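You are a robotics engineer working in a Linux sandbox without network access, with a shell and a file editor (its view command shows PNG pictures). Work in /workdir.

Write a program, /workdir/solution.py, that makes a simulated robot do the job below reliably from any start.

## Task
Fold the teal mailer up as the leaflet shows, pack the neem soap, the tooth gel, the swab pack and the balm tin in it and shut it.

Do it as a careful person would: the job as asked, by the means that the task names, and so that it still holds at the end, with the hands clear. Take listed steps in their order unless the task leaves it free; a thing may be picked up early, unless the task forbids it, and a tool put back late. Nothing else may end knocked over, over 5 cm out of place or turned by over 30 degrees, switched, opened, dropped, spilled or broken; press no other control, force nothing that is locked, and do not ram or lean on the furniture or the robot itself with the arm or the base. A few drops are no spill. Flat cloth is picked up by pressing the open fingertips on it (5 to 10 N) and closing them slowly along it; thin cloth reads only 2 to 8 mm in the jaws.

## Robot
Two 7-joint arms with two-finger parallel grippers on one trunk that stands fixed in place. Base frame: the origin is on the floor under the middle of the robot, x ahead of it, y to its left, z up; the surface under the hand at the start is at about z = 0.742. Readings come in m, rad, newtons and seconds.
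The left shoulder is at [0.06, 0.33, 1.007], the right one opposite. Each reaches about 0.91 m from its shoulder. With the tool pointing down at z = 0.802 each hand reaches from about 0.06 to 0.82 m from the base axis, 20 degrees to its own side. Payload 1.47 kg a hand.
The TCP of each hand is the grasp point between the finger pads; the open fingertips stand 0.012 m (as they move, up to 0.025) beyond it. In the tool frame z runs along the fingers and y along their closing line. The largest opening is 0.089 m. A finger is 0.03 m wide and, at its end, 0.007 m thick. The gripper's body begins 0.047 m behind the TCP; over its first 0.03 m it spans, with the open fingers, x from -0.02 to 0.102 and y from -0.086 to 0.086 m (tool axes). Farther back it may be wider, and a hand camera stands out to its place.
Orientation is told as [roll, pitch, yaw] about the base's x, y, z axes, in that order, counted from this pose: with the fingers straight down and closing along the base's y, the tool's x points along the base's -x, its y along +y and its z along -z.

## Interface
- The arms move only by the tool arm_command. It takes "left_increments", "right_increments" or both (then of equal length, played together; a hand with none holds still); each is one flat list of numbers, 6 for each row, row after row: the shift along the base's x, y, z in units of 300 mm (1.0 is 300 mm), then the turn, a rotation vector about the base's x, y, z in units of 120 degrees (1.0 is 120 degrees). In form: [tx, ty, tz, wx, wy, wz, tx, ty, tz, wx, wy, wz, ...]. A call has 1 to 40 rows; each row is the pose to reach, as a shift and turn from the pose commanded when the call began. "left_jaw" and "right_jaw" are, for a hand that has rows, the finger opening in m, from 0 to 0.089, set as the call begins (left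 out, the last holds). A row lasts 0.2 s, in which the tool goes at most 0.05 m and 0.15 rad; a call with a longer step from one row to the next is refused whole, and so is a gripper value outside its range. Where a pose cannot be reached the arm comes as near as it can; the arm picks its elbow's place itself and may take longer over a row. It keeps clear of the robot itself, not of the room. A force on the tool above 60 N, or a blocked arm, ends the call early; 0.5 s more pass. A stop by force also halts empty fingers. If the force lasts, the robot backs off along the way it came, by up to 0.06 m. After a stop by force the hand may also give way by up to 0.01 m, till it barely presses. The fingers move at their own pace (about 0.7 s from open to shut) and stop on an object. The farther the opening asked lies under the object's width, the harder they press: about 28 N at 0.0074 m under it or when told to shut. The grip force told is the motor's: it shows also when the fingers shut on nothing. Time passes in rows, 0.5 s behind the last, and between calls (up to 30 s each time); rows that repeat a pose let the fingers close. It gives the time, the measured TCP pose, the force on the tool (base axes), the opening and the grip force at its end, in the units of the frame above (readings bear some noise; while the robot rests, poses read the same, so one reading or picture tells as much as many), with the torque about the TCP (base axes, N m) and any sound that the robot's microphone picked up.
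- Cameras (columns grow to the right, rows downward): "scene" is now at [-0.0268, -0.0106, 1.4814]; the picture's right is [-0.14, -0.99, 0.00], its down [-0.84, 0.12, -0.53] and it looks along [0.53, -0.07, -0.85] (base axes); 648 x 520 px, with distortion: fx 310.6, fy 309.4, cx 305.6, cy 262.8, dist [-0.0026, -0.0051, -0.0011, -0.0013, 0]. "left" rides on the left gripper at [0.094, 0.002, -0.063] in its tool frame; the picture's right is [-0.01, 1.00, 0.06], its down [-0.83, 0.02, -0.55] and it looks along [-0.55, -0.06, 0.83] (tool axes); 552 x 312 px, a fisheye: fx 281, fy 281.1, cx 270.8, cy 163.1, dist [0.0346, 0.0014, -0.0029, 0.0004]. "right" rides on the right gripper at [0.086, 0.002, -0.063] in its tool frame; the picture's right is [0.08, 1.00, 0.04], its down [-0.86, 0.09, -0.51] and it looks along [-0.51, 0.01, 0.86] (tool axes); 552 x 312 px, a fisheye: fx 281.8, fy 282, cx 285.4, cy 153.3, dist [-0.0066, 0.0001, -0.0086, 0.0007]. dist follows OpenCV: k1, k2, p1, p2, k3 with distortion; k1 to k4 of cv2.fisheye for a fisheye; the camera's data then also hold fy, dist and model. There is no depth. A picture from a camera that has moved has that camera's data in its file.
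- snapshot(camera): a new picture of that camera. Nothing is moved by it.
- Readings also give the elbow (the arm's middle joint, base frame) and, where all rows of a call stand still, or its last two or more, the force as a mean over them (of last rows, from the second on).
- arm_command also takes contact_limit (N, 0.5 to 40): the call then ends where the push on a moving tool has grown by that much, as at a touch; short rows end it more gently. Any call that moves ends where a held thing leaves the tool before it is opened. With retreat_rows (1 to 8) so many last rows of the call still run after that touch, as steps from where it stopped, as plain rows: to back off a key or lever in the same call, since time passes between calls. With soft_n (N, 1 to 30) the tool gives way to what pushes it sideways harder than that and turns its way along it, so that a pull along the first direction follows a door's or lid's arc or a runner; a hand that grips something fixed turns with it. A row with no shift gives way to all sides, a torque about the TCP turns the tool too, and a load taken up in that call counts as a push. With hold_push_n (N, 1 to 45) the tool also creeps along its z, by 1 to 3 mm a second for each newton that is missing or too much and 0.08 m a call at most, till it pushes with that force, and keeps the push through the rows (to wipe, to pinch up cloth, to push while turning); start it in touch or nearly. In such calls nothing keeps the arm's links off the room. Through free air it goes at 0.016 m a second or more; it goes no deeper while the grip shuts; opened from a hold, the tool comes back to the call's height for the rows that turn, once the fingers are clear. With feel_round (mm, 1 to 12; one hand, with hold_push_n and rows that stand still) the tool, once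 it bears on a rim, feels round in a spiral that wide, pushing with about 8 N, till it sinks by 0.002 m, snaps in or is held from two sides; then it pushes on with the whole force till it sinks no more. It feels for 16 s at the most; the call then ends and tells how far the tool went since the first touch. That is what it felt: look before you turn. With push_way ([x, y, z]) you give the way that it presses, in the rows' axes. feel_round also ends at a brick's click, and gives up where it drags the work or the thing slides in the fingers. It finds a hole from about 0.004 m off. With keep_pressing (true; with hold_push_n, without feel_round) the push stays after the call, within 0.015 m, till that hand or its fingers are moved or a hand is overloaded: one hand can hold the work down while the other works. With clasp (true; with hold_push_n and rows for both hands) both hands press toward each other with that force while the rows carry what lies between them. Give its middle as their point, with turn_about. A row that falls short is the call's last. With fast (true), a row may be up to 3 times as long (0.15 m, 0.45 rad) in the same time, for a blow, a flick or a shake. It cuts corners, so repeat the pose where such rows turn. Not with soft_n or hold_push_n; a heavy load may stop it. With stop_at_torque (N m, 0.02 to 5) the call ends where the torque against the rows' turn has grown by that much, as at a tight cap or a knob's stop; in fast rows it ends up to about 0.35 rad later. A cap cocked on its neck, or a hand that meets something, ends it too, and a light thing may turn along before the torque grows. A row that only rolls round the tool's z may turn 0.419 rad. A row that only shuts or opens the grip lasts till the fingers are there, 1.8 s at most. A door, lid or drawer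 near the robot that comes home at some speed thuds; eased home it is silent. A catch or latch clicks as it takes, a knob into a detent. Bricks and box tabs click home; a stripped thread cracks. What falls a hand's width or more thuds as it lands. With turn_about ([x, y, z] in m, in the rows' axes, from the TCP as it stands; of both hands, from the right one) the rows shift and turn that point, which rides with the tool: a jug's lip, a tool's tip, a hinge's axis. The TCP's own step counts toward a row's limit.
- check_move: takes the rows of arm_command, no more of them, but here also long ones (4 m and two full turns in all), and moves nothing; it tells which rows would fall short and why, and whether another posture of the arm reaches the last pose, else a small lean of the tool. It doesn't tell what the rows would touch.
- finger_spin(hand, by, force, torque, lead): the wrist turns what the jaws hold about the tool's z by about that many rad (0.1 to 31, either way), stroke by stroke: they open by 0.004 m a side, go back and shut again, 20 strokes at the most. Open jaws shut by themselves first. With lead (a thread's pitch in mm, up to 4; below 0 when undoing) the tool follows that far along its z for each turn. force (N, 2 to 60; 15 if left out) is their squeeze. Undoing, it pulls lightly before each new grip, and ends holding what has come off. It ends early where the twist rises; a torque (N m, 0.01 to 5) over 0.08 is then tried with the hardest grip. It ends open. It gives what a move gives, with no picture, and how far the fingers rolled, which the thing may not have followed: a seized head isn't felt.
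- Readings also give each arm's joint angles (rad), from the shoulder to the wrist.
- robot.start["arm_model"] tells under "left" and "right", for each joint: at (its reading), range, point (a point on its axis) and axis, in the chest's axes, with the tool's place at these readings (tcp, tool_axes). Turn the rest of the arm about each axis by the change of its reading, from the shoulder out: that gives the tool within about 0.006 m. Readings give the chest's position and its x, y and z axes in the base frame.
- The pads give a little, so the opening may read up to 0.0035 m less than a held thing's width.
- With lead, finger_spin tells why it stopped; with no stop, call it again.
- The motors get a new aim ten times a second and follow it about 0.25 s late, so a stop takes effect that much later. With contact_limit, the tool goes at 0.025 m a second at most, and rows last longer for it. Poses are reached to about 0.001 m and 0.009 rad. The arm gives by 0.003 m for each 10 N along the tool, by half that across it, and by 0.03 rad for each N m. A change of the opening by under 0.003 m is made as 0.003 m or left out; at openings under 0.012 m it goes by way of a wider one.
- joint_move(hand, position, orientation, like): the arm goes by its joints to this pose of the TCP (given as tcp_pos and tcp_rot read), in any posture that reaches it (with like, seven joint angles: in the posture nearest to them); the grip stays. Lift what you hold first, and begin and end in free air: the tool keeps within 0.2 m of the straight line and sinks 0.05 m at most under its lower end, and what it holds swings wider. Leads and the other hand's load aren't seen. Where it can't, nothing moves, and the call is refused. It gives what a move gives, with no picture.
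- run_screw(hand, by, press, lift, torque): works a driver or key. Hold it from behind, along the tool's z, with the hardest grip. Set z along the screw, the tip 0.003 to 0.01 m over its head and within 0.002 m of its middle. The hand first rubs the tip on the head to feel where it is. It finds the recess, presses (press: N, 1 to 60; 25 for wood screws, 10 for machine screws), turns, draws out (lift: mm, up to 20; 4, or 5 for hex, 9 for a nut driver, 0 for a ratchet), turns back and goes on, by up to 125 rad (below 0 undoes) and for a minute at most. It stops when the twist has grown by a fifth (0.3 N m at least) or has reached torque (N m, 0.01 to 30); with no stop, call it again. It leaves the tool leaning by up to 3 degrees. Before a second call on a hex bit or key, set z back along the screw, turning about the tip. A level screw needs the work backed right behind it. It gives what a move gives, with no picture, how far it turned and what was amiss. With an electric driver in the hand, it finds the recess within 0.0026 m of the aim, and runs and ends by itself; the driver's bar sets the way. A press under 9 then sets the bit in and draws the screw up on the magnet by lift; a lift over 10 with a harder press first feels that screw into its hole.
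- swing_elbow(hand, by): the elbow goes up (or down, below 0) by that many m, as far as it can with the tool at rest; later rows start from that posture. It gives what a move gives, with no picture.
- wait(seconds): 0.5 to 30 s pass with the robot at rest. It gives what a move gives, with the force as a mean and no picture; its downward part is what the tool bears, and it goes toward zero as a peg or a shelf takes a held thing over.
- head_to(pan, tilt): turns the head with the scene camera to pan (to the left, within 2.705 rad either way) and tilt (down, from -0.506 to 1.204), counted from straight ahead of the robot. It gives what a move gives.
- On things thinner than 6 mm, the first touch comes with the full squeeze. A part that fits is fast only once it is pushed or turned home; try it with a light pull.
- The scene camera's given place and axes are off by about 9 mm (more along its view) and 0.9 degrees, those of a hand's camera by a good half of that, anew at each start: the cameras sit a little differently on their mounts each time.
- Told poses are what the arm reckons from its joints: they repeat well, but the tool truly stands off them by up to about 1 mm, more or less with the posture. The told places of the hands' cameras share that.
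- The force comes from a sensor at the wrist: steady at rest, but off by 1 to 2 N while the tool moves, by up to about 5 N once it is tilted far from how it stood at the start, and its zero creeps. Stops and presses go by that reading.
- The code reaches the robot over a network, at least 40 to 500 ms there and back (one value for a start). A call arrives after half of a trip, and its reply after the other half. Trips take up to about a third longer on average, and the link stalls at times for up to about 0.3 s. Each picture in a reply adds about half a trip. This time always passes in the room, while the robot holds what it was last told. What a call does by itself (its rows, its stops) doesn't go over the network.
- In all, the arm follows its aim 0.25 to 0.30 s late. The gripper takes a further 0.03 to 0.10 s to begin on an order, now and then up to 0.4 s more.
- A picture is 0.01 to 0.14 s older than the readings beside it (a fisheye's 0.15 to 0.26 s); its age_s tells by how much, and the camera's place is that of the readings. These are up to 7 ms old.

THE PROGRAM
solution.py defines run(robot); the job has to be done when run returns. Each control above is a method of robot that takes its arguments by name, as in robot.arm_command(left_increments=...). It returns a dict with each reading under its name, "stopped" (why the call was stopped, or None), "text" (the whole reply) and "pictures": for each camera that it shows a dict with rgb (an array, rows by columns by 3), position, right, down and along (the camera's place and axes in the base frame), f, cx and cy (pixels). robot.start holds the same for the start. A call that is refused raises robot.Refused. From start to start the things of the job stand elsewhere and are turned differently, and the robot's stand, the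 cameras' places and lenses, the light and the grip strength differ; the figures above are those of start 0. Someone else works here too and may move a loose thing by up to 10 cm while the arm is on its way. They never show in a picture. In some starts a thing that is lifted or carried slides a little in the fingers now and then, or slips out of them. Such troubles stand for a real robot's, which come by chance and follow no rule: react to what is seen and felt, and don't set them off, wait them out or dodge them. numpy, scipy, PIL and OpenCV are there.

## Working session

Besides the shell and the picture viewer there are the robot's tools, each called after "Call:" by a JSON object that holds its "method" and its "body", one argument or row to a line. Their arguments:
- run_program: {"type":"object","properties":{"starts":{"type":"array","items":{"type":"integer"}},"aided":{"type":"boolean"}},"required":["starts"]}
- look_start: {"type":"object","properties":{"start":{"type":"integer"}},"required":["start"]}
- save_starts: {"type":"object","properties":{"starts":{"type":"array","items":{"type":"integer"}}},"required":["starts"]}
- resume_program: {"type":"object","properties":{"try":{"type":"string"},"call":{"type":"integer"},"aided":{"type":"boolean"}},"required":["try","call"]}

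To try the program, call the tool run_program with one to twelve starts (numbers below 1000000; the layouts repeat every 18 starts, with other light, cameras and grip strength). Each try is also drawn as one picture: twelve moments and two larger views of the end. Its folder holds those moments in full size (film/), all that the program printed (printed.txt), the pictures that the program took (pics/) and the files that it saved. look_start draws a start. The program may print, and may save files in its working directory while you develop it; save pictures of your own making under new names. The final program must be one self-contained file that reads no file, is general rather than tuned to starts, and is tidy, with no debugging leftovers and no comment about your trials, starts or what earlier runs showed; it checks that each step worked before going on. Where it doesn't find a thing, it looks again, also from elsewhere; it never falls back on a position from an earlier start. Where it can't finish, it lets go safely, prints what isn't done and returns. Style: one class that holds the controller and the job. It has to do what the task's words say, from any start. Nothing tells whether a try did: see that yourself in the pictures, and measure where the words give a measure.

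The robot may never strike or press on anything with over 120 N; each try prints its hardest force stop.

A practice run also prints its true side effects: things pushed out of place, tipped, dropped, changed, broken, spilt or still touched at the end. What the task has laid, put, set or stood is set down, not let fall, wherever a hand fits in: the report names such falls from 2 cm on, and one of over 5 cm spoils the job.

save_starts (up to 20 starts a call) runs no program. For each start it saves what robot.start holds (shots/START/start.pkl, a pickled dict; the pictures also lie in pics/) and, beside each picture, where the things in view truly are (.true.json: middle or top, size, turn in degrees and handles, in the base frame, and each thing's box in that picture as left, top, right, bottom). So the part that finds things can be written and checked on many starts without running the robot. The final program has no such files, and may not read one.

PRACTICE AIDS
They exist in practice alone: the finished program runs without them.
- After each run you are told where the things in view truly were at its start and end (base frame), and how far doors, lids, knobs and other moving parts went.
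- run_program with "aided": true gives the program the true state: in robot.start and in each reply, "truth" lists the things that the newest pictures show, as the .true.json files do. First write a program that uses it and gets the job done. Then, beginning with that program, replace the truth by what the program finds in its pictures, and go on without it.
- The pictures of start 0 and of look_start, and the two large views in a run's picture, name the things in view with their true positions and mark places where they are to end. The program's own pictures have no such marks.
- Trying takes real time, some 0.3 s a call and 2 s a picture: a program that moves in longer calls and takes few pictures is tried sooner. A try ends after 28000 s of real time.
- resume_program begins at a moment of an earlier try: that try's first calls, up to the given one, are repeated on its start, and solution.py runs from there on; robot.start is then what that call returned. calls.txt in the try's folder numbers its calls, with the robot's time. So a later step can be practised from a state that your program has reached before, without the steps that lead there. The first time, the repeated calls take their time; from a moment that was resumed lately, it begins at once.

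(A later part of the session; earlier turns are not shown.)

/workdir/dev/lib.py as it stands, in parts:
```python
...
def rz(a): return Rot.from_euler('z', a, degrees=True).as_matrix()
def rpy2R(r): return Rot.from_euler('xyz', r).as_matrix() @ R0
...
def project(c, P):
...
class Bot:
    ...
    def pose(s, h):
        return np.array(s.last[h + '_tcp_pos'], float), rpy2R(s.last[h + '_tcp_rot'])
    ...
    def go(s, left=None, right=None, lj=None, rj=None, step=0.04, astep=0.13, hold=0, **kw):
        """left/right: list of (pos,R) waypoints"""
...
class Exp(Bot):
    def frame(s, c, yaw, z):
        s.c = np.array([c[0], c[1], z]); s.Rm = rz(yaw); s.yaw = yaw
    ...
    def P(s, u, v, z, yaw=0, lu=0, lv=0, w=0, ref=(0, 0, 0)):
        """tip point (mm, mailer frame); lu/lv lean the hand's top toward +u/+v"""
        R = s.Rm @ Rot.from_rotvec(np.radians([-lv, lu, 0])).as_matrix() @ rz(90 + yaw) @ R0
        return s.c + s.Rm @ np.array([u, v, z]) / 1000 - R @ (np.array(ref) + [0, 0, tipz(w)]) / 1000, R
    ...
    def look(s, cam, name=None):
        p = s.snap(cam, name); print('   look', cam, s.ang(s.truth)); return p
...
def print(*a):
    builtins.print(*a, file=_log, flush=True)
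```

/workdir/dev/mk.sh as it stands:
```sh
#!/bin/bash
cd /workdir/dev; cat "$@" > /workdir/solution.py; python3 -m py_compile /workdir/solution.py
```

View /workdir/tmp/top.png

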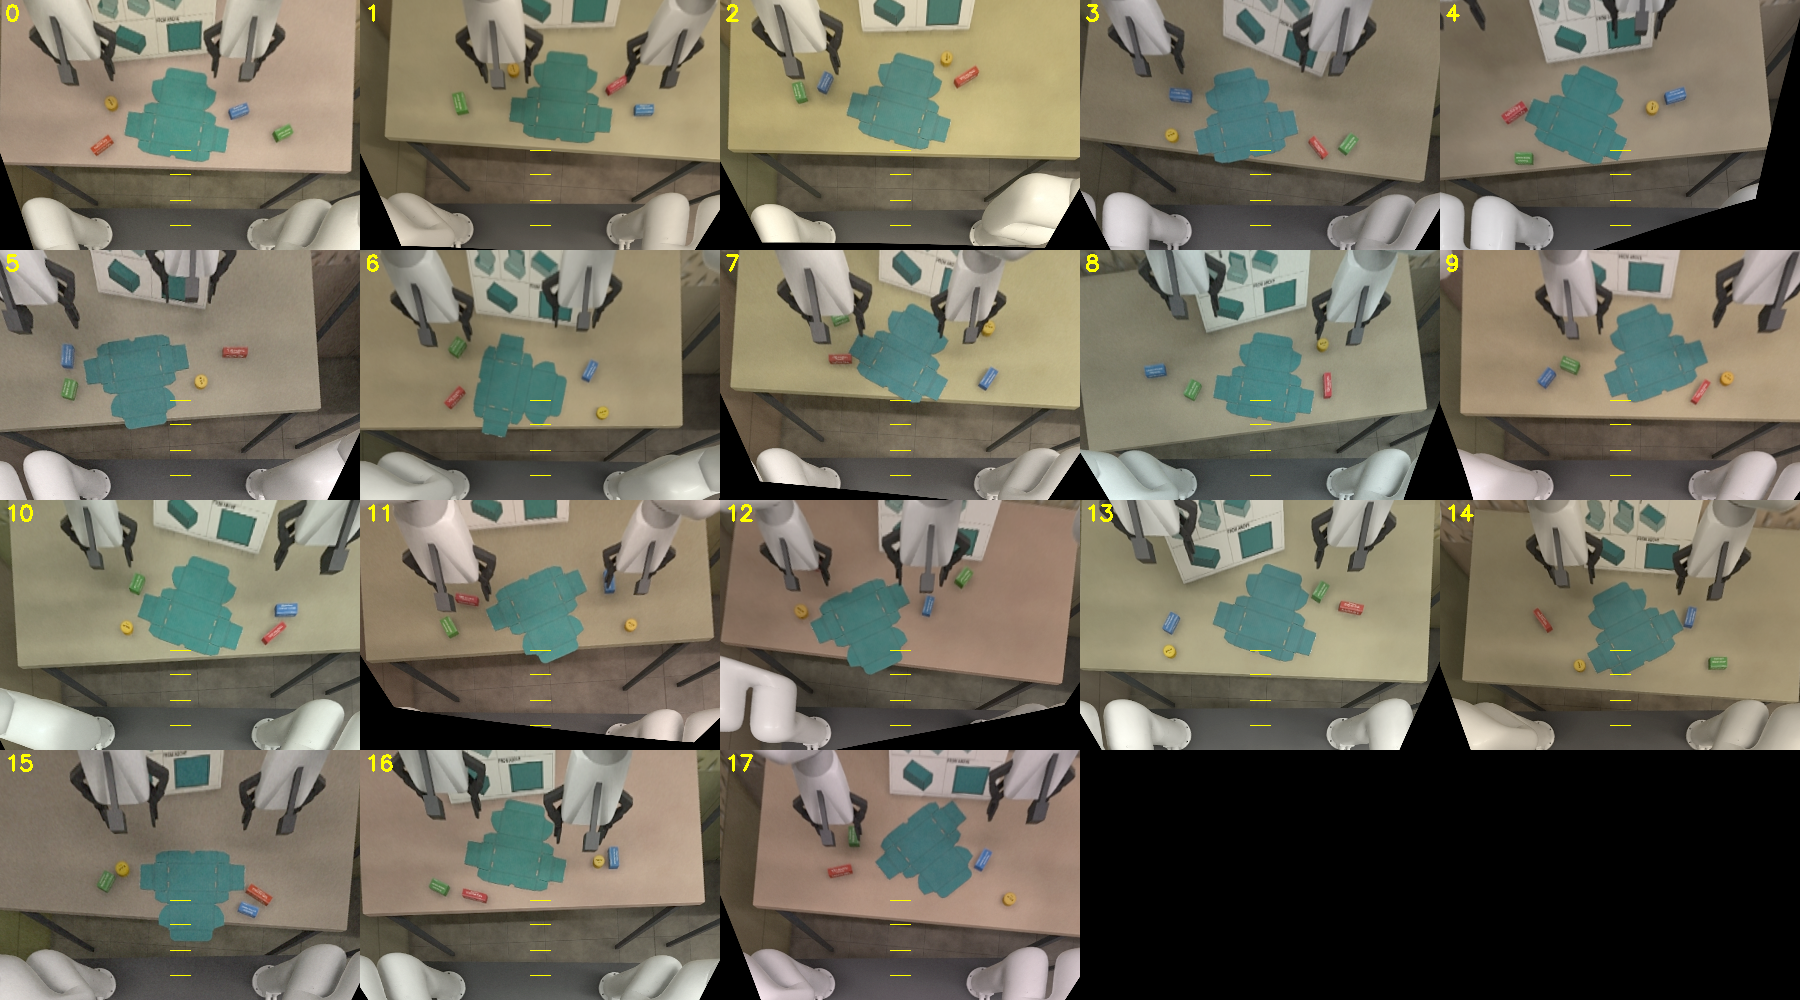

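```bash
cd /workdir/tmp && cat > am.py <<'E'
import pickle, numpy as np
np.set_printoptions(precision=3,suppress=True,linewidth=200)
for k in range(18):
    st=pickle.load(open(f'/workdir/shots/{k}/start.pkl','rb'))
    if k==0: print(st['arm_model']['left']); print({a:b for a,b in st['arm_model'].items() if a not in('left','right')}); print([j for j in st['arm_model']['right'].items()][0])
    print(k,*[np.array(st[h+'_'+n]) for h in('left','right') for n in('tcp_pos','joint angles')], np.round(st['left_tcp_rot'][2],2),np.round(st['right_tcp_rot'][2],2))
E
python am.py
```

```text
{'at': [1.23918, -0.51697, -0.73129, 2.18533, -0.34174, 1.36694, -2.49495], 'range': [[-3.05433, 3.05433], [-2.02458, 2.05949], [-3.05433, 3.05433], [-0.05236, 3.15905], [-3.05433, 3.05433], [-1.65806, 3.10669], [-3.05433, 3.05433]], 'point': [[0.06, 0.33, 0.0], [0.06, 0.33, 0.0], [0.0128, 0.4669, 0.2547], [0.0571, 0.4462, 0.274], [0.3519, 0.2556, 0.2768], [0.3519, 0.2556, 0.2768], [0.4126, 0.2094, 0.1799]], 'axis': [[0.0, 0.0, -1.0], [0.9455, 0.3256, 0.0], [0.1609, -0.4673, -0.8693], [0.5147, 0.7913, -0.3301], [-0.7809, 0.5916, 0.2007], [0.6036, 0.7973, -0.0019], [-0.0003, 0.0026, 1.0]], 'slides': [False, False, False, False, False, False, False], 'tcp': [0.4126, 0.2091, 0.0301], 'tool_axes': [[-1.0, 0.0013, -0.0003], [0.0013, 1.0, -0.0026], [0.0003, -0.0026, -1.0]]}
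{}
('at', [1.13743, -0.21764, -0.61959, 2.08654, -0.13212, 1.2343, -2.56703])
0 [0.413 0.209 1.037] [ 1.239 -0.517 -0.731  2.185 -0.342  1.367 -2.494] [ 0.441 -0.14   1.016] [ 1.138 -0.218 -0.62   2.086 -0.133  1.234 -2.567] -0.0 -0.0
1 [0.384 0.077 1.054] [ 0.759 -0.232 -0.086  2.035 -0.019  1.34  -2.461] [ 0.432 -0.283  1.003] [ 1.463 -0.817 -1.009  2.231 -0.667  1.454 -2.419] 0.0 0.0
2 [0.419 0.197 1.068] [ 1.257 -0.464 -0.716  2.07  -0.3    1.438 -2.505] [ 0.46  -0.656  1.091] [-0.236  0.154 -0.501  1.52   0.073  1.485  2.405] 0.0 0.0
3 [0.468 0.257 0.98 ] [ 1.592 -0.654 -1.171  2.169 -0.62   1.318 -2.456] [ 0.436 -0.155  1.02 ] [ 1.157 -0.271 -0.648  2.11  -0.171  1.255 -2.559] 0.0 0.0
4 [0.513 0.388 1.051] [ 1.62  -0.806 -1.234  1.827 -0.75   1.627 -2.676] [ 0.514 -0.02   1.035] [ 0.274  0.264  0.382  1.534 -0.099  1.363 -2.477] 0.0 0.0
5 [0.376 0.27  1.087] [ 1.23  -0.766 -0.677  2.157 -0.45   1.625 -2.459] [ 0.462 -0.02   1.06 ] [ 0.508  0.098  0.159  1.658 -0.016  1.386 -2.473] 0.0 0.0
6 [0.408 0.218 1.028] [ 0.534 -0.389 -0.188  2.243 -0.075  1.283 -2.761] [ 0.453 -0.097  1.021] [ 0.475 -0.072  0.058  1.965  0.005  1.246 -2.609] 0.0 -0.0
7 [0.361 0.152 1.089] [ 1.108 -0.487 -0.433  2.101 -0.197  1.489 -2.405] [ 0.442 -0.138  0.992] [ 1.007 -0.18  -0.506  2.138 -0.096  1.162 -2.597] 0.0 0.0
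8 [0.434 0.16  1.074] [ 0.887 -0.251 -0.4    1.976 -0.098  1.4   -2.627] [ 0.419 -0.195  1.027] [ 1.147 -0.421 -0.663  2.183 -0.264  1.306 -2.545] 0.0 0.0
9 [0.452 0.102 0.996] [ 0.422 -0.072  0.103  2.039  0.007  1.175 -2.618] [ 0.384 -0.258  1.084] [ 1.103 -0.654 -0.616  2.154 -0.36   1.548 -2.543] 0.0 0.0
10 [0.492 0.196 0.982] [ 0.339 -0.065 -0.037  2.07  -0.003  1.136 -2.838] [ 0.393 -0.245  1.078] [ 1.115 -0.606 -0.625  2.143 -0.34   1.513 -2.543] 0.0 0.0
11 [0.359 0.158 1.087] [ 1.037 -0.492 -0.387  2.122 -0.182  1.482 -2.431] [ 0.475 -0.244  0.99 ] [ 1.47  -0.428 -1.11   2.136 -0.405  1.234 -2.604] 0.0 0.0
12 [0.466 0.26  0.976] [-1.503  0.74   1.955  2.173 -0.695  1.36  -2.398] [ 0.39 -0.04  1.07] [ 0.644 -0.138  0.07   1.894  0.009  1.384 -2.426] 0.0 -0.0
13 [0.42  0.194 1.075] [ 1.443 -0.534 -0.827  2.037 -0.386  1.492 -2.421] [ 0.452 -0.195  1.028] [ 1.66  -0.564 -1.072  2.066 -0.496  1.391 -2.386] -0.0 0.0
14 [0.448 0.117 1.016] [ 0.588 -0.119 -0.082  2.032 -0.01   1.229 -2.632] [ 0.413 -0.21   1.022] [ 1.136 -0.476 -0.672  2.231 -0.3    1.307 -2.538] 0.0 -0.0
15 [0.376 0.11  1.075] [ 0.881 -0.328 -0.229  2.054 -0.073  1.407 -2.464] [ 0.417 -0.201  1.016] [ 1.143 -0.44  -0.674  2.224 -0.283  1.281 -2.541] 0.0 0.0
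16 [0.429 0.174 1.073] [ 1.281 -0.377 -0.726  2.005 -0.25   1.428 -2.513] [ 0.377 -0.107  1.072] [ 0.937 -0.325 -0.272  2.056 -0.087  1.4   -2.447] 0.0 0.0
17 [0.435 0.158 1.   ] [ 0.862 -0.23  -0.398  2.171 -0.096  1.185 -2.63 ] [ 0.431 -0.269  1.055] [ 1.468 -0.747 -0.93   2.101 -0.574  1.548 -2.438] 0.0 0.0
```

```bash
cd /workdir && ls runs/002_start0 runs/00[2-5]_start0/pics; cat dev/mont.py
```

```text
runs/002_start0:
blank0.pkl
blank1.pkl
blank2.pkl
blank3.pkl
blankall.pkl
calls.txt
film
film.png
grip0_0.pkl
grip0_45.pkl
grip0_89.pkl
grip1_0.pkl
grip1_45.pkl
grip1_89.pkl
leaf.pkl
leaf2.pkl
leaf3.pkl
pics
printed.txt
solution.py

runs/002_start0/pics:
000_left.json
000_left.png
000_right.json
000_right.png
000_scene.json
000_scene.png
003_right.json
003_right.png
006_right.json
006_right.png
008_right.json
008_right.png
011_right.json
011_right.png
013_right.json
013_right.png
015_right.json
015_right.png
018_right.json
018_right.png
020_right.json
020_right.png
024_right.json
024_right.png
027_right.json
027_right.png
029_right.json
029_right.png
032_right.json
032_right.png
034_right.json
034_right.png
037_right.json
037_right.png

runs/003_start0/pics:
000_left.json
000_left.png
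000_right.json
000_right.png
000_scene.json
000_scene.png
015_right.json
015_right.png
029_right.json
029_right.png
045_right.json
045_right.png

runs/004_start0/pics:
000_left.json
000_left.png
000_right.json
000_right.png
000_scene.json
000_scene.png
003_right.json
003_right.png
026_right.json
026_right.png

runs/005_start0/pics:
000_left.json
000_left.png
000_right.json
000_right.png
000_scene.json
000_scene.png
008_right.json
008_right.png
029_right.json
029_right.png
044_right.json
044_right.png
import sys,cv2,numpy as np,glob,os
# usage: mont.py out cols scale [r] files...
out,cols,sc=sys.argv[1],int(sys.argv[2]),float(sys.argv[3]); fs=sys.argv[4:]
ims=[]
for f in fs:
    im=cv2.imread(f)
    if 'left' in f or 'right' in f: im=im[::-1,::-1]
    im=cv2.resize(im,None,fx=sc,fy=sc,interpolation=cv2.INTER_CUBIC)
    cv2.putText(im,os.path.basename(f)[:-4],(4,16),0,0.5,(0,255,255),1); ims.append(im)
H=max(i.shape[0] for i in ims);W=max(i.shape[1] for i in ims)
ims=[cv2.copyMakeBorder(i,0,H-i.shape[0],0,W-i.shape[1],0) for i in ims]
while len(ims)%cols: ims.append(ims[0]*0)
cv2.imwrite(out,np.vstack([np.hstack(ims[i:i+cols]) for i in range(0,len(ims),cols)]))
```

```bash
cd /workdir/tmp && cat > gr.py <<'E'
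import sys; sys.path.insert(0,'/workdir/dev')
from lib import *
from builtins import print
ims=[]
for g in (0,1):
  row=[]
  for w in (0,45,89):
    d=pickle.load(open(f'/workdir/runs/002_start0/grip{g}_{w}.pkl','rb')); c=d['pic']; L=d['last']
    p=np.array(L['left_tcp_pos']); R=rpy2R(L['left_tcp_rot'])
    e=R.T@(np.array(c['position'])-p); print(g,w,e)
    A,B=np.meshgrid(np.arange(-110,110,0.5),np.arange(-170,40,0.5))
    if abs(e[0])>abs(e[1]): Q=np.stack([A*0+np.sign(e[0])*15,A,B],-1)
    else: Q=np.stack([A,A*0,B],-1)
    px=project(c,p+Q@R.T/1000).astype(np.float32)
    im=cv2.remap(c['rgb'],px[...,0],px[...,1],cv2.INTER_CUBIC); im=(255*(im/255.)**0.6).astype(np.uint8)
    for a in range(-100,101,20):
        for b in range(-160,41,20): cv2.circle(im,((a+110)*2,(b+170)*2),2 if (a,b)==(0,0) else 1,(255,0,0),-1)
    row.append(im)
  ims.append(np.hstack(row))
cv2.imwrite('a.png',np.vstack(ims)[...,::-1])
E
python gr.py
```

```text
0 0 [-0.3333 -0.1231 -0.0955]
0 45 [-0.3333 -0.1231 -0.0955]
0 89 [-0.3333 -0.1225 -0.0958]
1 0 [ 0.1225 -0.3331 -0.098 ]
1 45 [ 0.1225 -0.3331 -0.0979]
1 89 [ 0.1226 -0.3331 -0.0979]
```

View /workdir/tmp/a.png

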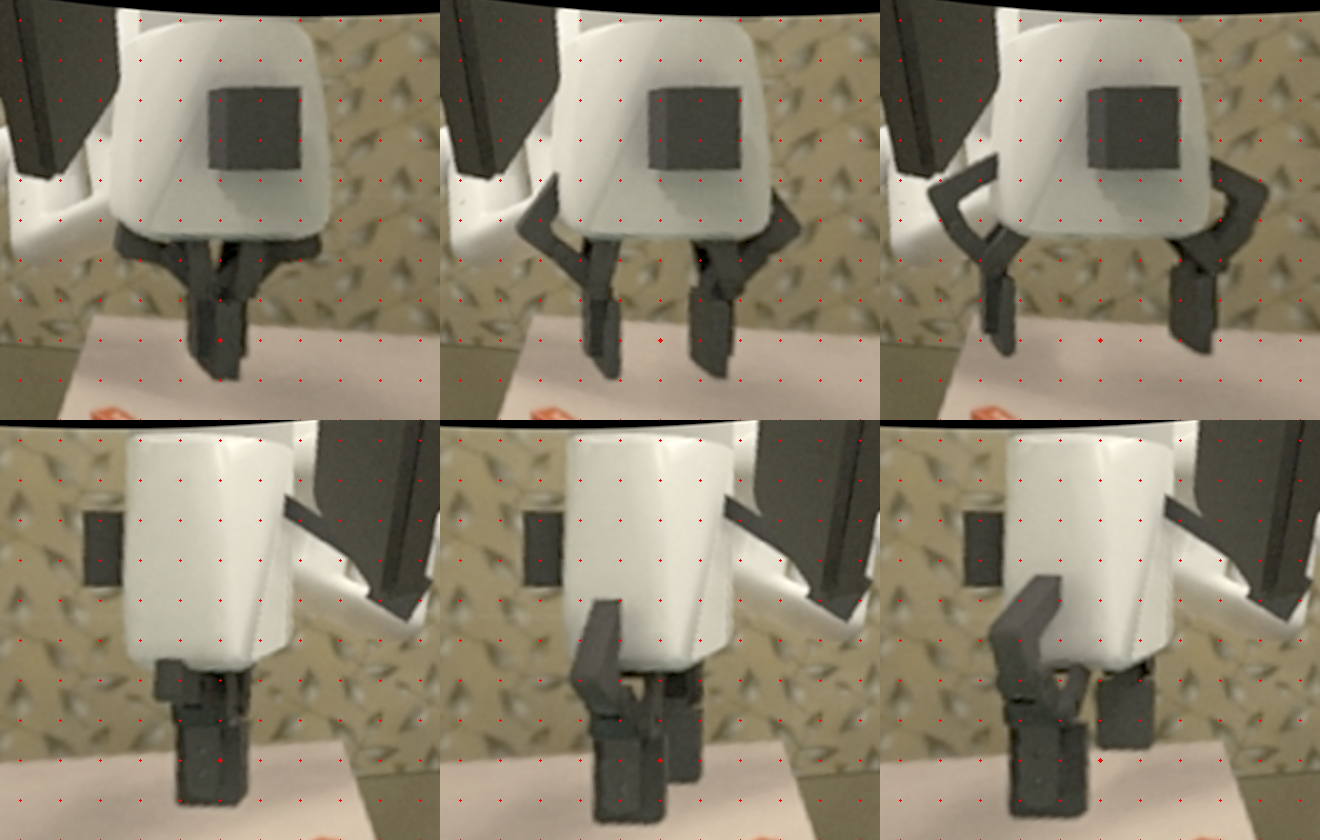

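```bash
cd /workdir/dev && cat > e4.py <<'E'
def run(robot):
    b = Exp(robot); P = b.P
    b.frame([0.336, -0.25], -90, 0.7423)
    b.go(right=P(0, -70, 60, yaw=-90), rj=0, left=P(-500, 60, 200), lj=0)
    for yaw in (-90, -180):
        b.go(right=P(0, -70, 60, yaw=yaw))
        for d in (2, 5, 10, 15, 20, 30, 40, 50, 58) if yaw == -90 else (2, 10, 30, 50):
            b.go(right=P(0, -55, -d, yaw=yaw))
            b.go(right=P(0, 10, -d, yaw=yaw), step=0.003, contact_limit=4)
            b.st(f'd{d}')
            b.go(right=P(0, -55, -d, yaw=yaw))
        b.go(right=P(0, -70, 60, yaw=yaw))
    b.frame([0.463, 0.0128], -99.6, 0.7423)
    b.look('scene')
    # pivot
    b.go(left=P(0, 40, 30, yaw=180, lu=-20, ref=(0, 7, 0)), right=P(178, -80, 30, yaw=-90))
    b.go(left=P(0, 40, 1, yaw=180, lu=-20, ref=(0, 7, 0)), right=P(178, -80, 0.5, yaw=-90), step=0.004, hold=2); b.st('down')
    def A(a):
        q = rz(a) @ [178, -56 - 40, 0]
        return P(q[0], q[1] + 40, 0.5, yaw=-90 + a)
    for a in range(0, 11, 5):
        b.go(right=A(a), step=0.01, hold=2); b.st(f'a{a}')
    b.look('scene')
E
./mk.sh lib.py e4.py
```

```text
(no output)
```

Call:
{"method": "run_program", "body": {
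  "starts": [0],
  "aided": true
}}

```text
start 0: the program ran to its end; ended at 94 s after 51 calls; force stops 0; side effects: parcel is still touched; parcel back is still touched; parcel right inner is still touched; picture: runs/014_start0/film.png
truly, at the start (base frame, m): teal mailer middle [0.463, 0.013, 0.744], turned -100.0 degrees; neem soap middle [0.455, -0.401, 0.753], turned 117.0 degrees; teal mailer inside top [0.467, 0.012, 0.745], turned -100.0 degrees; tooth gel middle [0.404, 0.303, 0.753], turned -53.0 degrees; swab pack middle [0.54, -0.229, 0.751], turned -70.0 degrees; balm tin middle [0.566, 0.267, 0.752], turned 33.0 degrees; teal mailer right wall top middle [0.438, -0.136, 0.744], turned to 0.0 degrees (shut 90.0, open 0.0); teal mailer right inner wall middle [0.434, -0.163, 0.744], turned to 0.0 degrees (shut 90.0, open 0.0); teal mailer right outer wall middle [0.443, -0.109, 0.744], turned to 0.0 degrees (shut 90.0, open 0.0); teal mailer right back ear middle [0.518, -0.116, 0.744], turned to 0.0 degrees (shut 90.0, open 0.0); teal mailer right front ear middle [0.369, -0.091, 0.744], turned to -0.0 degrees (shut 90.0, open 0.0); teal mailer left front ear middle [0.408, 0.141, 0.744], turned to -0.0 degrees (shut 90.0, open 0.0); teal mailer left inner wall middle [0.493, 0.188, 0.744], turned to 0.0 degrees (shut 90.0, open 0.0); teal mailer left wall top middle [0.488, 0.161, 0.744], turned to 0.0 degrees (shut 90.0, open 0.0); teal mailer left outer wall middle [0.483, 0.134, 0.744], turned to 0.0 degrees (shut 90.0, open 0.0); teal mailer right lid wing middle [0.597, -0.116, 0.744], turned to 0.0 degrees (shut 90.0, open 0.0)
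truly, at the end (base frame, m): teal mailer middle [0.463, 0.012, 0.744], turned -99.0 degrees; neem soap middle [0.455, -0.401, 0.753], turned 117.0 degrees; teal mailer inside top [0.467, 0.012, 0.745], turned -99.0 degrees; tooth gel middle [0.404, 0.303, 0.753], turned -53.0 degrees; swab pack middle [0.54, -0.229, 0.751], turned -70.0 degrees; balm tin middle [0.566, 0.267, 0.752], turned 33.0 degrees; teal mailer right inner wall middle [0.434, -0.163, 0.744], turned to 0.0 degrees (shut 90.0, open 0.0); teal mailer back wall middle [0.54, 0.0, 0.744], turned to -0.0 degrees (shut 90.0, open 0.0); teal mailer right wall top middle [0.439, -0.137, 0.744], turned to -0.0 degrees (shut 90.0, open 0.0); teal mailer right outer wall middle [0.443, -0.109, 0.744], turned to 0.0 degrees (shut 90.0, open 0.0); teal mailer right front ear middle [0.37, -0.091, 0.744], turned to 0.0 degrees (shut 90.0, open 0.0); teal mailer left back ear middle [0.557, 0.116, 0.744], turned to 0.0 degrees (shut 90.0, open 0.0); teal mailer lid middle [0.614, -0.012, 0.744], turned to 0.0 degrees (shut 90.0, open 0.0); teal mailer left outer wall middle [0.483, 0.134, 0.744], turned to 0.0 degrees (shut 90.0, open 0.0); teal mailer front wall middle [0.388, 0.025, 0.744], turned to 0.0 degrees (shut 90.0, open 0.0); teal mailer right back ear middle [0.519, -0.116, 0.744], turned to 0.0 degrees (shut 90.0, open 0.0)
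truly, parts that move: teal mailer right wall top turns from 90 (shut) to 0 (open) degrees: 0 at the start, 0 to 0 on the way, -0 at the end; teal mailer right inner wall turns from 90 (shut) to 0 (open) degrees: 0 at the start, 0 to 0 on the way, 0 at the end; teal mailer right outer wall turns from 90 (shut) to 0 (open) degrees: 0 at the start, 0 to 0 on the way, 0 at the end; teal mailer right back ear turns from 90 (shut) to 0 (open) degrees: 0 at the start, 0 to 0 on the way, 0 at the end; teal mailer right front ear turns from 90 (shut) to 0 (open) degrees: -0 at the start, -0 to -0 on the way, 0 at the end; teal mailer left front ear turns from 90 (shut) to 0 (open) degrees: -0 at the start, -0 to -0 on the way, -0 at the end; teal mailer left inner wall turns from 90 (shut) to 0 (open) degrees: 0 at the start, 0 to 0 on the way, 0 at the end; teal mailer left wall top turns from 90 (shut) to 0 (open) degrees: 0 at the start, 0 to 0 on the way, 0 at the end
```

```bash
cd /workdir; cat > dev/lg.sh <<'E'
#!/bin/bash
d=$(ls -d /workdir/runs/*/ | tail -1); echo $d; cat $d/log.txt
E
chmod +x dev/lg.sh; dev/lg.sh | grep -v STOPPED | cut -c1-220
```

```text
/workdir/runs/014_start0/
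[d2] t=9.3 L[-499.9,60.0,200.5] F[-0.1,-0.2,0.2] w0.0 R[0.3,-19.1,-2.3] F[0.3,-1.8,-0.1] w0.0 M[-263, 127, 2] y-10 t0 
[d5] t=15.2 L[-499.9,60.0,200.5] F[-0.1,-0.1,0.1] w0.0 R[0.0,-19.3,-5.4] F[0.4,-1.3,0.4] w0.0 M[-263, 127, 2] y-10 t0 
[d10] t=20.5 L[-499.9,60.0,200.5] F[-0.1,0.1,-0.1] w0.0 R[-0.2,-25.8,-9.4] F[0.1,-1.0,0.2] w0.0 M[-263, 127, 2] y-10 t0 
[d15] t=25.9 L[-500.0,60.0,200.5] F[0.1,-0.1,0.1] w0.0 R[-0.6,-25.5,-15.2] F[0.4,-0.5,0.3] w0.0 M[-263, 127, 2] y-10 t0 
[d20] t=31.2 L[-499.9,60.0,200.5] F[0.0,0.0,0.0] w0.0 R[0.7,-25.9,-20.4] F[-0.0,-0.4,-0.2] w0.0 M[-263, 127, 2] y-10 t0 
[d30] t=36.5 L[-499.9,60.0,200.5] F[-0.0,-0.1,-0.1] w0.0 R[0.2,-25.8,-30.0] F[0.1,-0.2,-0.2] w0.0 M[-263, 127, 2] y-10 t0 
[d40] t=41.9 L[-499.9,60.0,200.5] F[0.0,0.1,0.3] w0.0 R[-0.1,-25.9,-39.9] F[-0.1,-0.2,0.0] w0.0 M[-263, 127, 2] y-10 t0 
[d50] t=46.8 L[-499.9,60.0,200.5] F[-0.1,0.0,0.2] w0.0 R[-0.2,-34.3,-49.2] F[0.1,-0.3,-0.1] w0.0 M[-263, 127, 2] y-10 t0 
[d58] t=50.2 L[-499.9,60.0,200.5] F[0.0,0.1,0.1] w0.0 R[-0.1,-54.8,-58.1] F[0.1,-0.4,-0.1] w0.0 M[-263, 127, 2] y-10 t0 
[d2] t=61.0 L[-499.9,60.0,200.5] F[0.0,0.0,0.2] w0.0 R[0.5,-27.5,-2.2] F[0.1,-0.9,0.0] w0.0 M[-263, 127, 2] y-10 t0 
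[d10] t=66.2 L[-500.0,60.0,200.5] F[-0.1,-0.1,0.2] w0.0 R[-0.3,-27.7,-10.5] F[0.6,-1.4,0.0] w0.0 M[-263, 127, 2] y-10 t0 
[d30] t=71.7 L[-499.9,60.0,200.5] F[-0.4,-0.2,0.2] w0.0 R[0.6,-27.7,-30.0] F[0.3,-0.2,0.0] w0.0 M[-263, 127, 2] y-10 t0 
[d50] t=76.9 L[-499.9,60.0,200.5] F[-0.2,-0.4,0.3] w0.0 R[-0.4,-27.4,-49.0] F[0.0,0.0,-0.1] w0.0 M[-263, 127, 2] y-10 t0 
   look scene M[0, 0, 2] y-0 t0 
[down] t=88.1 L[-6.5,41.4,5.2] F[-0.7,-3.0,10.1] w0.0 R[177.5,-80.3,-0.1] F[-0.0,0.1,0.2] w0.0 M[0, 0, 2] y-0 t0 
[a0] t=89.9 L[-6.4,41.4,5.2] F[-0.6,-2.9,10.1] w0.0 R[177.8,-55.8,0.5] F[0.1,0.2,-0.2] w0.0 M[0, 0, 2] y-0 t0 
[a5] t=91.6 L[-6.6,41.8,5.2] F[-0.6,-2.1,9.7] w0.0 R[183.9,-39.3,3.2] F[-0.8,-1.3,5.3] w0.0 M[1, 0, 2] y1 t0 
[a10] t=93.2 L[-6.6,41.8,5.2] F[-0.5,-1.9,9.7] w0.0 R[190.0,-22.7,3.0] F[-0.8,-1.4,6.2] w0.0 M[1, 0, 2] y1 t0 
   look scene M[1, 0, 2] y1 t0 
```

```bash
cd /workdir/dev
cat > e4.py <<'E'
def run(robot):
    b = Exp(robot); P = b.P
    b.frame([0.463, 0.0128], -99.6, 0.7423)
    b.go(left=P(0, 40, 30, yaw=180, lu=-20, ref=(0, 7, 0)), right=P(178, -80, 30, yaw=-90), lj=0, rj=0)
    b.go(left=P(0, 40, 1.5, yaw=180, lu=-20, ref=(0, -7, 0)), right=P(178, -80, -1, yaw=-90), step=0.004, hold=2); b.st('down')
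    def A(a):
        q = rz(a) @ [178, -57 - 40, 0]
        return P(q[0], q[1] + 40, -1, yaw=-90 + a)
    for a in (0, 0.3, 0.6, 1, 1.5, 2, 3, 4):
        b.go(right=A(a), step=0.004, hold=2); b.st(f'a{a}')
    b.go(left=P(0, 40, -1, yaw=180, lu=-20, ref=(0, -7, 0)))
    for a in (4.3, 4.6, 5, 5.5, 6, 8):
        b.go(right=A(a), step=0.004, hold=2); b.st(f'a{a}')
    b.go(right=A(14), step=0.01, hold=2); b.st(f'a{a}')
E
./mk.sh lib.py e4.py
```

```text
(no output)
```

Call:
{"method": "run_program", "body": {
  "starts": [0],
  "aided": true
}}

```text
start 0: the program ran to its end; ended at 33 s after 18 calls; force stops 0; side effects: parcel is still touched; parcel right inner is still touched; picture: runs/015_start0/film.png
truly, at the start (base frame, m): teal mailer middle [0.463, 0.013, 0.744], turned -100.0 degrees; neem soap middle [0.455, -0.401, 0.753], turned 117.0 degrees; teal mailer inside top [0.467, 0.012, 0.745], turned -100.0 degrees; tooth gel middle [0.404, 0.303, 0.753], turned -53.0 degrees; swab pack middle [0.54, -0.229, 0.751], turned -70.0 degrees; balm tin middle [0.566, 0.267, 0.752], turned 33.0 degrees; teal mailer right wall top middle [0.438, -0.136, 0.744], turned to 0.0 degrees (shut 90.0, open 0.0); teal mailer right inner wall middle [0.434, -0.163, 0.744], turned to 0.0 degrees (shut 90.0, open 0.0); teal mailer right outer wall middle [0.443, -0.109, 0.744], turned to 0.0 degrees (shut 90.0, open 0.0); teal mailer right back ear middle [0.518, -0.116, 0.744], turned to 0.0 degrees (shut 90.0, open 0.0); teal mailer right front ear middle [0.369, -0.091, 0.744], turned to -0.0 degrees (shut 90.0, open 0.0); teal mailer left front ear middle [0.408, 0.141, 0.744], turned to -0.0 degrees (shut 90.0, open 0.0); teal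 mailer left inner wall middle [0.493, 0.188, 0.744], turned to 0.0 degrees (shut 90.0, open 0.0); teal mailer left wall top middle [0.488, 0.161, 0.744], turned to 0.0 degrees (shut 90.0, open 0.0); teal mailer left outer wall middle [0.483, 0.134, 0.744], turned to 0.0 degrees (shut 90.0, open 0.0); teal mailer right lid wing middle [0.597, -0.116, 0.744], turned to 0.0 degrees (shut 90.0, open 0.0)
truly, at the end (base frame, m): teal mailer middle [0.475, 0.005, 0.744], turned -91.0 degrees; neem soap middle [0.455, -0.401, 0.753], turned 117.0 degrees; teal mailer inside top [0.479, 0.005, 0.745], turned -91.0 degrees; tooth gel middle [0.404, 0.303, 0.753], turned -53.0 degrees; swab pack middle [0.54, -0.229, 0.751], turned -70.0 degrees; balm tin middle [0.566, 0.267, 0.752], turned 33.0 degrees; teal mailer back wall middle [0.553, 0.004, 0.744], turned to 0.0 degrees (shut 90.0, open 0.0); teal mailer right inner wall middle [0.473, -0.173, 0.744], turned to 0.0 degrees (shut 90.0, open 0.0); teal mailer right wall top middle [0.473, -0.146, 0.744], turned to -0.0 degrees (shut 90.0, open 0.0); teal mailer right front ear middle [0.398, -0.112, 0.744], turned to 0.0 degrees (shut 90.0, open 0.0); teal mailer right outer wall middle [0.474, -0.118, 0.744], turned to 0.0 degrees (shut 90.0, open 0.0); teal mailer front wall middle [0.399, 0.006, 0.744], turned to 0.0 degrees (shut 90.0, open 0.0); teal mailer left outer wall middle [0.477, 0.128, 0.744], turned to 0.0 degrees (shut 90.0, open 0.0); teal mailer left back ear middle [0.553, 0.121, 0.744], turned to 0.0 degrees (shut 90.0, open 0.0); teal mailer lid middle [0.628, 0.002, 0.744], turned to 0.0 degrees (shut 90.0, open 0.0); teal mailer right back ear middle [0.549, -0.114, 0.744], turned to 0.0 degrees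 (shut 90.0, open 0.0)
truly, parts that move: teal mailer right wall top turns from 90 (shut) to 0 (open) degrees: 0 at the start, 0 to 0 on the way, -0 at the end; teal mailer right inner wall turns from 90 (shut) to 0 (open) degrees: 0 at the start, 0 to 0 on the way, 0 at the end; teal mailer right outer wall turns from 90 (shut) to 0 (open) degrees: 0 at the start, 0 to 0 on the way, 0 at the end; teal mailer right back ear turns from 90 (shut) to 0 (open) degrees: 0 at the start, 0 to 0 on the way, 0 at the end; teal mailer right front ear turns from 90 (shut) to 0 (open) degrees: -0 at the start, -0 to -0 on the way, 0 at the end; teal mailer left front ear turns from 90 (shut) to 0 (open) degrees: -0 at the start, -0 to -0 on the way, -0 at the end; teal mailer left inner wall turns from 90 (shut) to 0 (open) degrees: 0 at the start, 0 to 0 on the way, 0 at the end; teal mailer left wall top turns from 90 (shut) to 0 (open) degrees: 0 at the start, 0 to 0 on the way, 0 at the end
```

```bash
cd /workdir; dev/lg.sh | cut -c1-220
```

```text
/workdir/runs/015_start0/
[down] t=8.2 L[6.6,41.1,5.5] F[-0.4,-1.0,3.1] w0.0 R[177.5,-79.8,0.1] F[0.1,0.0,2.6] w0.0 M[0, 0, 2] y-0 t0 
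[a0] t=10.6 L[6.7,41.2,5.6] F[-0.1,-0.2,3.2] w0.0 R[177.7,-57.5,0.0] F[-0.4,-1.0,3.2] w0.0 M[0, 0, 2] y-0 t0 
[a0.3] t=12.0 L[6.7,41.2,5.6] F[-0.1,-0.2,3.2] w0.0 R[178.2,-56.2,-0.2] F[-0.5,-0.7,3.2] w0.0 M[0, 0, 2] y-0 t0 
[a0.6] t=13.5 L[6.7,41.2,5.6] F[-0.1,-0.2,3.2] w0.0 R[178.9,-55.2,-0.1] F[-0.4,-0.9,3.4] w0.0 M[0, 0, 2] y-0 t0 
[a1] t=14.9 L[6.7,41.2,5.6] F[-0.1,-0.2,3.2] w0.0 R[179.4,-54.3,0.0] F[-0.5,-1.3,3.5] w0.0 M[0, 0, 2] y1 t0 
[a1.5] t=16.4 L[6.4,41.1,5.5] F[-0.3,-0.3,3.5] w0.0 R[180.4,-52.9,0.0] F[-0.1,-1.7,3.9] w0.0 M[1, 1, 2] y1 t0 
[a2] t=17.9 L[6.3,40.9,5.4] F[-0.3,-0.3,3.8] w0.0 R[181.1,-51.4,0.1] F[-0.6,-1.8,3.6] w0.0 M[1, 1, 2] y1 t0 
[a3] t=19.3 L[6.3,40.8,5.3] F[-0.4,-0.3,3.9] w0.0 R[182.4,-48.7,-0.1] F[-0.3,-1.7,3.5] w0.0 M[1, 2, 2] y2 t0 
[a4] t=20.7 L[6.2,40.7,5.2] F[-0.6,-0.5,4.2] w0.0 R[184.2,-44.7,0.2] F[-0.5,-1.4,2.8] w0.0 M[2, 3, 2] y3 t0 
[a4.3] t=23.2 L[6.2,40.6,4.7] F[-0.6,-1.2,7.4] w0.0 R[185.1,-43.9,0.0] F[-0.6,-1.9,3.2] w0.0 M[2, 3, 2] y3 t0 
[a4.6] t=24.6 L[6.2,40.6,4.7] F[-0.5,-1.2,7.3] w0.0 R[185.0,-43.9,0.0] F[0.0,-2.6,3.8] w0.0 M[2, 3, 2] y3 t0 
[a5] t=26.1 L[6.0,40.7,4.7] F[-0.7,-1.2,7.3] w0.0 R[186.0,-42.0,0.0] F[-1.0,-1.6,3.2] w0.0 M[2, 4, 2] y3 t0 
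[a5.5] t=27.5 L[5.9,40.7,4.7] F[-0.8,-1.2,7.4] w0.0 R[186.5,-40.3,-0.1] F[-0.5,-2.0,3.5] w0.0 M[2, 4, 2] y3 t0 
[a6] t=28.9 L[5.9,40.8,4.7] F[-0.9,-1.1,7.3] w0.0 R[187.0,-39.0,0.0] F[-0.2,-2.1,3.8] w0.0 M[3, 5, 2] y4 t0 
[a8] t=30.6 L[5.7,41.0,4.7] F[-1.1,-0.8,6.8] w0.0 R[189.8,-32.2,-0.1] F[-0.5,-2.5,4.0] w0.0 M[4, 7, 2] y5 t0 
[a8] t=32.4 L[6.2,41.2,4.7] F[-0.8,-0.4,6.3] w0.0 R[196.5,-11.8,-0.1] F[-0.2,-2.4,4.0] w0.0 M[6, 13, 2] y9 t0 
```

```bash
cd /workdir/dev && cat >> lib.py <<'E'
def turned(pose, point, axis, deg):
    T = Rot.from_rotvec(np.radians(deg) * np.asarray(axis, float)).as_matrix()
    return point + T @ (pose[0] - point), T @ pose[1]
class Ex2(Exp):
    def W(s, u, v, z): return s.c + s.Rm @ np.array([u, v, z]) / 1000
    def about(s, pose, uvz, axis, deg): return turned(pose, s.W(*uvz), s.Rm @ np.array(axis, float), deg)
    def shift(s, pose, u=0, v=0, z=0): return pose[0] + s.Rm @ np.array([u, v, z]) / 1000, pose[1]
    def up(s, h, z): return s.shift(s.cmd[h], z=z)
E
cat > e5.py <<'E'
ZT = 0.7423
def cage(b):
    P = b.P
    b.frame([0.463, 0.0128], -99.6, ZT)
    def L(z, g=0): return P(-155 - g, 72 + g, z, yaw=0)
    def R(z, g=0): return P(155 + g, -72 - g, z, yaw=0)
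    b.go(left=L(25, 4), right=R(25, 4), lj=0, rj=0)
    b.go(left=[L(-1, 4), L(-1)], right=[R(-1, 4), R(-1)], step=0.004, hold=2); b.st('caged')
    b.frame([0.42, 0.0], -90, ZT)
    b.go(left=L(-1), right=R(-1), step=0.008, hold=2); b.st('moved')
    b.go(left=L(20, 4), right=R(20, 4))
    b.go(left=P(-178, 75, 15), right=P(178, 75, 15))
    b.go(left=P(-178, 75, -1), right=P(178, 75, -1), step=0.004)
    b.frame([0.396, 0.0], -90, ZT)
    b.go(left=P(-178, 64, -1), right=P(178, 64, -1), step=0.008, hold=2); b.st('pushed')
    b.go(left=P(-178, 70, 40), right=P(178, 70, 40))
def front(b):
    P = b.P; U = 25
    def W(a):
        r = np.radians(a); lean = np.interp(a, [20, 60], [20, 0]); d = np.interp(a, [0, 50], [28, 10])
        if a <= 80: return P(U, -52.4 - 48.5 * np.cos(r), 1.5 + 48.5 * np.sin(r), yaw=180, lu=15, lv=-lean, ref=(15, 0, -d))
        return P(U, -52.4 - 38 * np.cos(r), 1.5 + 38 * np.sin(r), yaw=180, lu=15, ref=(15, 0, 0))
    def H(z): return P(0, 20, z, yaw=180, lu=-30, ref=(0, -7, 0))
    b.go(left=[P(-100, 40, 40, yaw=90), H(20)], right=[P(120, -60, 50, yaw=-90), b.shift(W(0), v=-20, z=45)])
    b.go(left=H(-9), right=b.shift(W(0), v=-6), step=0.005, hold=2); b.st('hold')
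    for a in (10, 20, 40, 80, 135):
        b.go(right=[W(x) for x in range({10:0,20:15,40:25,80:50,135:85}[a], a + 1, 5)], hold=2, step=0.01); b.st(f'bend{a}')
    b.go(right=W(135), hold=10)
    b.go(right=[W(x) for x in range(125, 64, -10)], hold=2); b.st('free')
    b.go(right=b.shift(b.cmd['right'], u=100, z=60), left=H(70)); b.look('scene')
def back(b):
    P = b.P
    def G(z): return P(-30, -55, z, yaw=90, lu=-20, lv=-6)
    b.go(left=G(70), lj=0.04)
    b.go(left=G(22), step=0.02)
    b.go(lj=0, hold=4); b.st('grip')
    def T(a, z=0): return b.shift(b.about(G(22), (0, -52.4, 0), (1, 0, 0), a), z=z)
    a = T(4, 4)
    b.frame([0.43, 0.0], -90, ZT)
    def Rod(a, u=62, off=0):
        r = np.radians(a); e = np.radians(a + min(a * 0.8, 10))
        n = np.array([-np.sin(e), np.cos(e)])
        q = np.array([52.4 + 49 * np.cos(r) + 122 * np.cos(e), 1.5 + 49 * np.sin(r) + 122 * np.sin(e)])
        q -= n * (1.5 + off + max(7 * abs(n[0]) + 15 * abs(n[1]), 13 * abs(n[0]) + 8 * abs(n[1])) + max(0, n[1]) * 8)
        return P(u, q[0], q[1], yaw=-90, lu=70)
    b.go(left=[a, T(4, 4), T(18)], right=[P(200, 0, 120, yaw=-120), P(150, 200, 80, yaw=-90, lu=50), P(130, 220, 32, yaw=-90, lu=70)], step=0.03, hold=2); b.st('tipped')
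    b.go(right=P(62, 218, 32, yaw=-90, lu=70), step=0.02, hold=2); b.st('under'); b.look('right')
    b.go(left=T(12), hold=2); b.st('rest')
    b.go(lj=0.04, hold=4); b.st('released')
    def H(z): return P(30, 0, z, yaw=0, lu=-25, lv=-10, ref=(0, 7, 0))
    b.go(left=b.up('left', 55))
    b.go(left=[H(75), H(25)], lj=0); b.st('above')
    b.go(left=H(-3), step=0.004, hold=2); b.st('hold'); b.look('right')
    for a0, a in ((15, 20), (25, 45), (50, 75)):
        b.go(right=[Rod(x) for x in range(a0, a + 1, 5)], hold=2); b.st(f'bend{a}')
    b.look('scene')
    b.go(right=[Rod(x) for x in range(65, 20, -10)], hold=2); b.st('free')
    def S(z): return P(-176, 0, z, yaw=90, lu=-35, w=60, ref=(-15, 0, 0))
    b.go(left=[H(30), P(-150, 0, 80, lu=-25)])
    b.go(left=[S(70), S(20)], lj=0.06)
    b.go(left=S(-6), step=0.004, hold=2); b.st('hold2')
    for a0, a in ((35, 60), (65, 100), (105, 135)):
        b.go(right=[Rod(x) for x in range(a0, a + 1, 5)], hold=2); b.st(f'bend{a}')
    b.look('scene')
    b.go(right=[Rod(x) for x in range(125, 60, -10)], hold=2); b.st('free')
    b.go(right=b.shift(b.cmd['right'], u=100), left=S(70)); b.look('scene')
def run(robot):
    b = Ex2(robot)
    cage(b); front(b); back(b)
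E
./mk.sh lib.py e5.py
```

```text
(no output)
```

Call:
{"method": "run_program", "body": {
  "starts": [0],
  "aided": true
}}

```text
start 0: the program ran to its end; ended at 101 s after 46 calls; force stops 0; side effects: none; picture: runs/016_start0/film.png
truly, at the start (base frame, m): teal mailer middle [0.463, 0.013, 0.744], turned -100.0 degrees; neem soap middle [0.455, -0.401, 0.753], turned 117.0 degrees; teal mailer inside top [0.467, 0.012, 0.745], turned -100.0 degrees; tooth gel middle [0.404, 0.303, 0.753], turned -53.0 degrees; swab pack middle [0.54, -0.229, 0.751], turned -70.0 degrees; balm tin middle [0.566, 0.267, 0.752], turned 33.0 degrees; teal mailer right wall top middle [0.438, -0.136, 0.744], turned to 0.0 degrees (shut 90.0, open 0.0); teal mailer right inner wall middle [0.434, -0.163, 0.744], turned to 0.0 degrees (shut 90.0, open 0.0); teal mailer right outer wall middle [0.443, -0.109, 0.744], turned to 0.0 degrees (shut 90.0, open 0.0); teal mailer right back ear middle [0.518, -0.116, 0.744], turned to 0.0 degrees (shut 90.0, open 0.0); teal mailer right front ear middle [0.369, -0.091, 0.744], turned to -0.0 degrees (shut 90.0, open 0.0); teal mailer left front ear middle [0.408, 0.141, 0.744], turned to -0.0 degrees (shut 90.0, open 0.0); teal mailer left inner wall middle [0.493, 0.188, 0.744], turned to 0.0 degrees (shut 90.0, open 0.0); teal mailer left wall top middle [0.488, 0.161, 0.744], turned to 0.0 degrees (shut 90.0, open 0.0); teal mailer left outer wall middle [0.483, 0.134, 0.744], turned to 0.0 degrees (shut 90.0, open 0.0); teal mailer right lid wing middle [0.597, -0.116, 0.744], turned to 0.0 degrees (shut 90.0, open 0.0)
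truly, at the end (base frame, m): teal mailer middle [0.419, -0.004, 0.744], turned -82.0 degrees; neem soap middle [0.455, -0.401, 0.753], turned 117.0 degrees; teal mailer inside top [0.423, -0.004, 0.745], turned -82.0 degrees; tooth gel middle [0.404, 0.303, 0.753], turned -53.0 degrees; swab pack middle [0.54, -0.229, 0.751], turned -70.0 degrees; balm tin middle [0.566, 0.267, 0.752], turned 33.0 degrees; teal mailer left inner wall middle [0.395, 0.172, 0.744], turned to 0.0 degrees (shut 90.0, open 0.0); teal mailer left wall top middle [0.398, 0.145, 0.744], turned to -0.0 degrees (shut 90.0, open 0.0); teal mailer left back ear middle [0.478, 0.122, 0.744], turned to 0.0 degrees (shut 90.0, open 0.0); teal mailer left outer wall middle [0.402, 0.117, 0.744], turned to 0.0 degrees (shut 90.0, open 0.0); teal mailer left front ear middle [0.328, 0.102, 0.744], turned to 0.0 degrees (shut 90.0, open 0.0); teal mailer left lid wing middle [0.557, 0.12, 0.744], turned to 0.0 degrees (shut 90.0, open 0.0); teal mailer right back ear middle [0.51, -0.111, 0.744], turned to 0.0 degrees (shut 90.0, open 0.0); teal mailer right lid wing middle [0.585, -0.087, 0.744], turned to 0.0 degrees (shut 90.0, open 0.0); teal mailer right inner wall middle [0.443, -0.181, 0.744], turned to 0.0 degrees (shut 90.0, open 0.0); teal mailer right wall top middle [0.439, -0.154, 0.744], turned to -0.0 degrees (shut 90.0, open 0.0)
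truly, parts that move: teal mailer right wall top turns from 90 (shut) to 0 (open) degrees: 0 at the start, 0 to 0 on the way, -0 at the end; teal mailer right inner wall turns from 90 (shut) to 0 (open) degrees: 0 at the start, 0 to 0 on the way, 0 at the end; teal mailer right outer wall turns from 90 (shut) to 0 (open) degrees: 0 at the start, 0 to 0 on the way, 0 at the end; teal mailer right back ear turns from 90 (shut) to 0 (open) degrees: 0 at the start, 0 to 0 on the way, 0 at the end; teal mailer right front ear turns from 90 (shut) to 0 (open) degrees: -0 at the start, -0 to -0 on the way, 0 at the end; teal mailer left front ear turns from 90 (shut) to 0 (open) degrees: -0 at the start, -0 to -0 on the way, 0 at the end; teal mailer left inner wall turns from 90 (shut) to 0 (open) degrees: 0 at the start, 0 to 0 on the way, 0 at the end; teal mailer left wall top turns from 90 (shut) to 0 (open) degrees: 0 at the start, 0 to 0 on the way, -0 at the end
```

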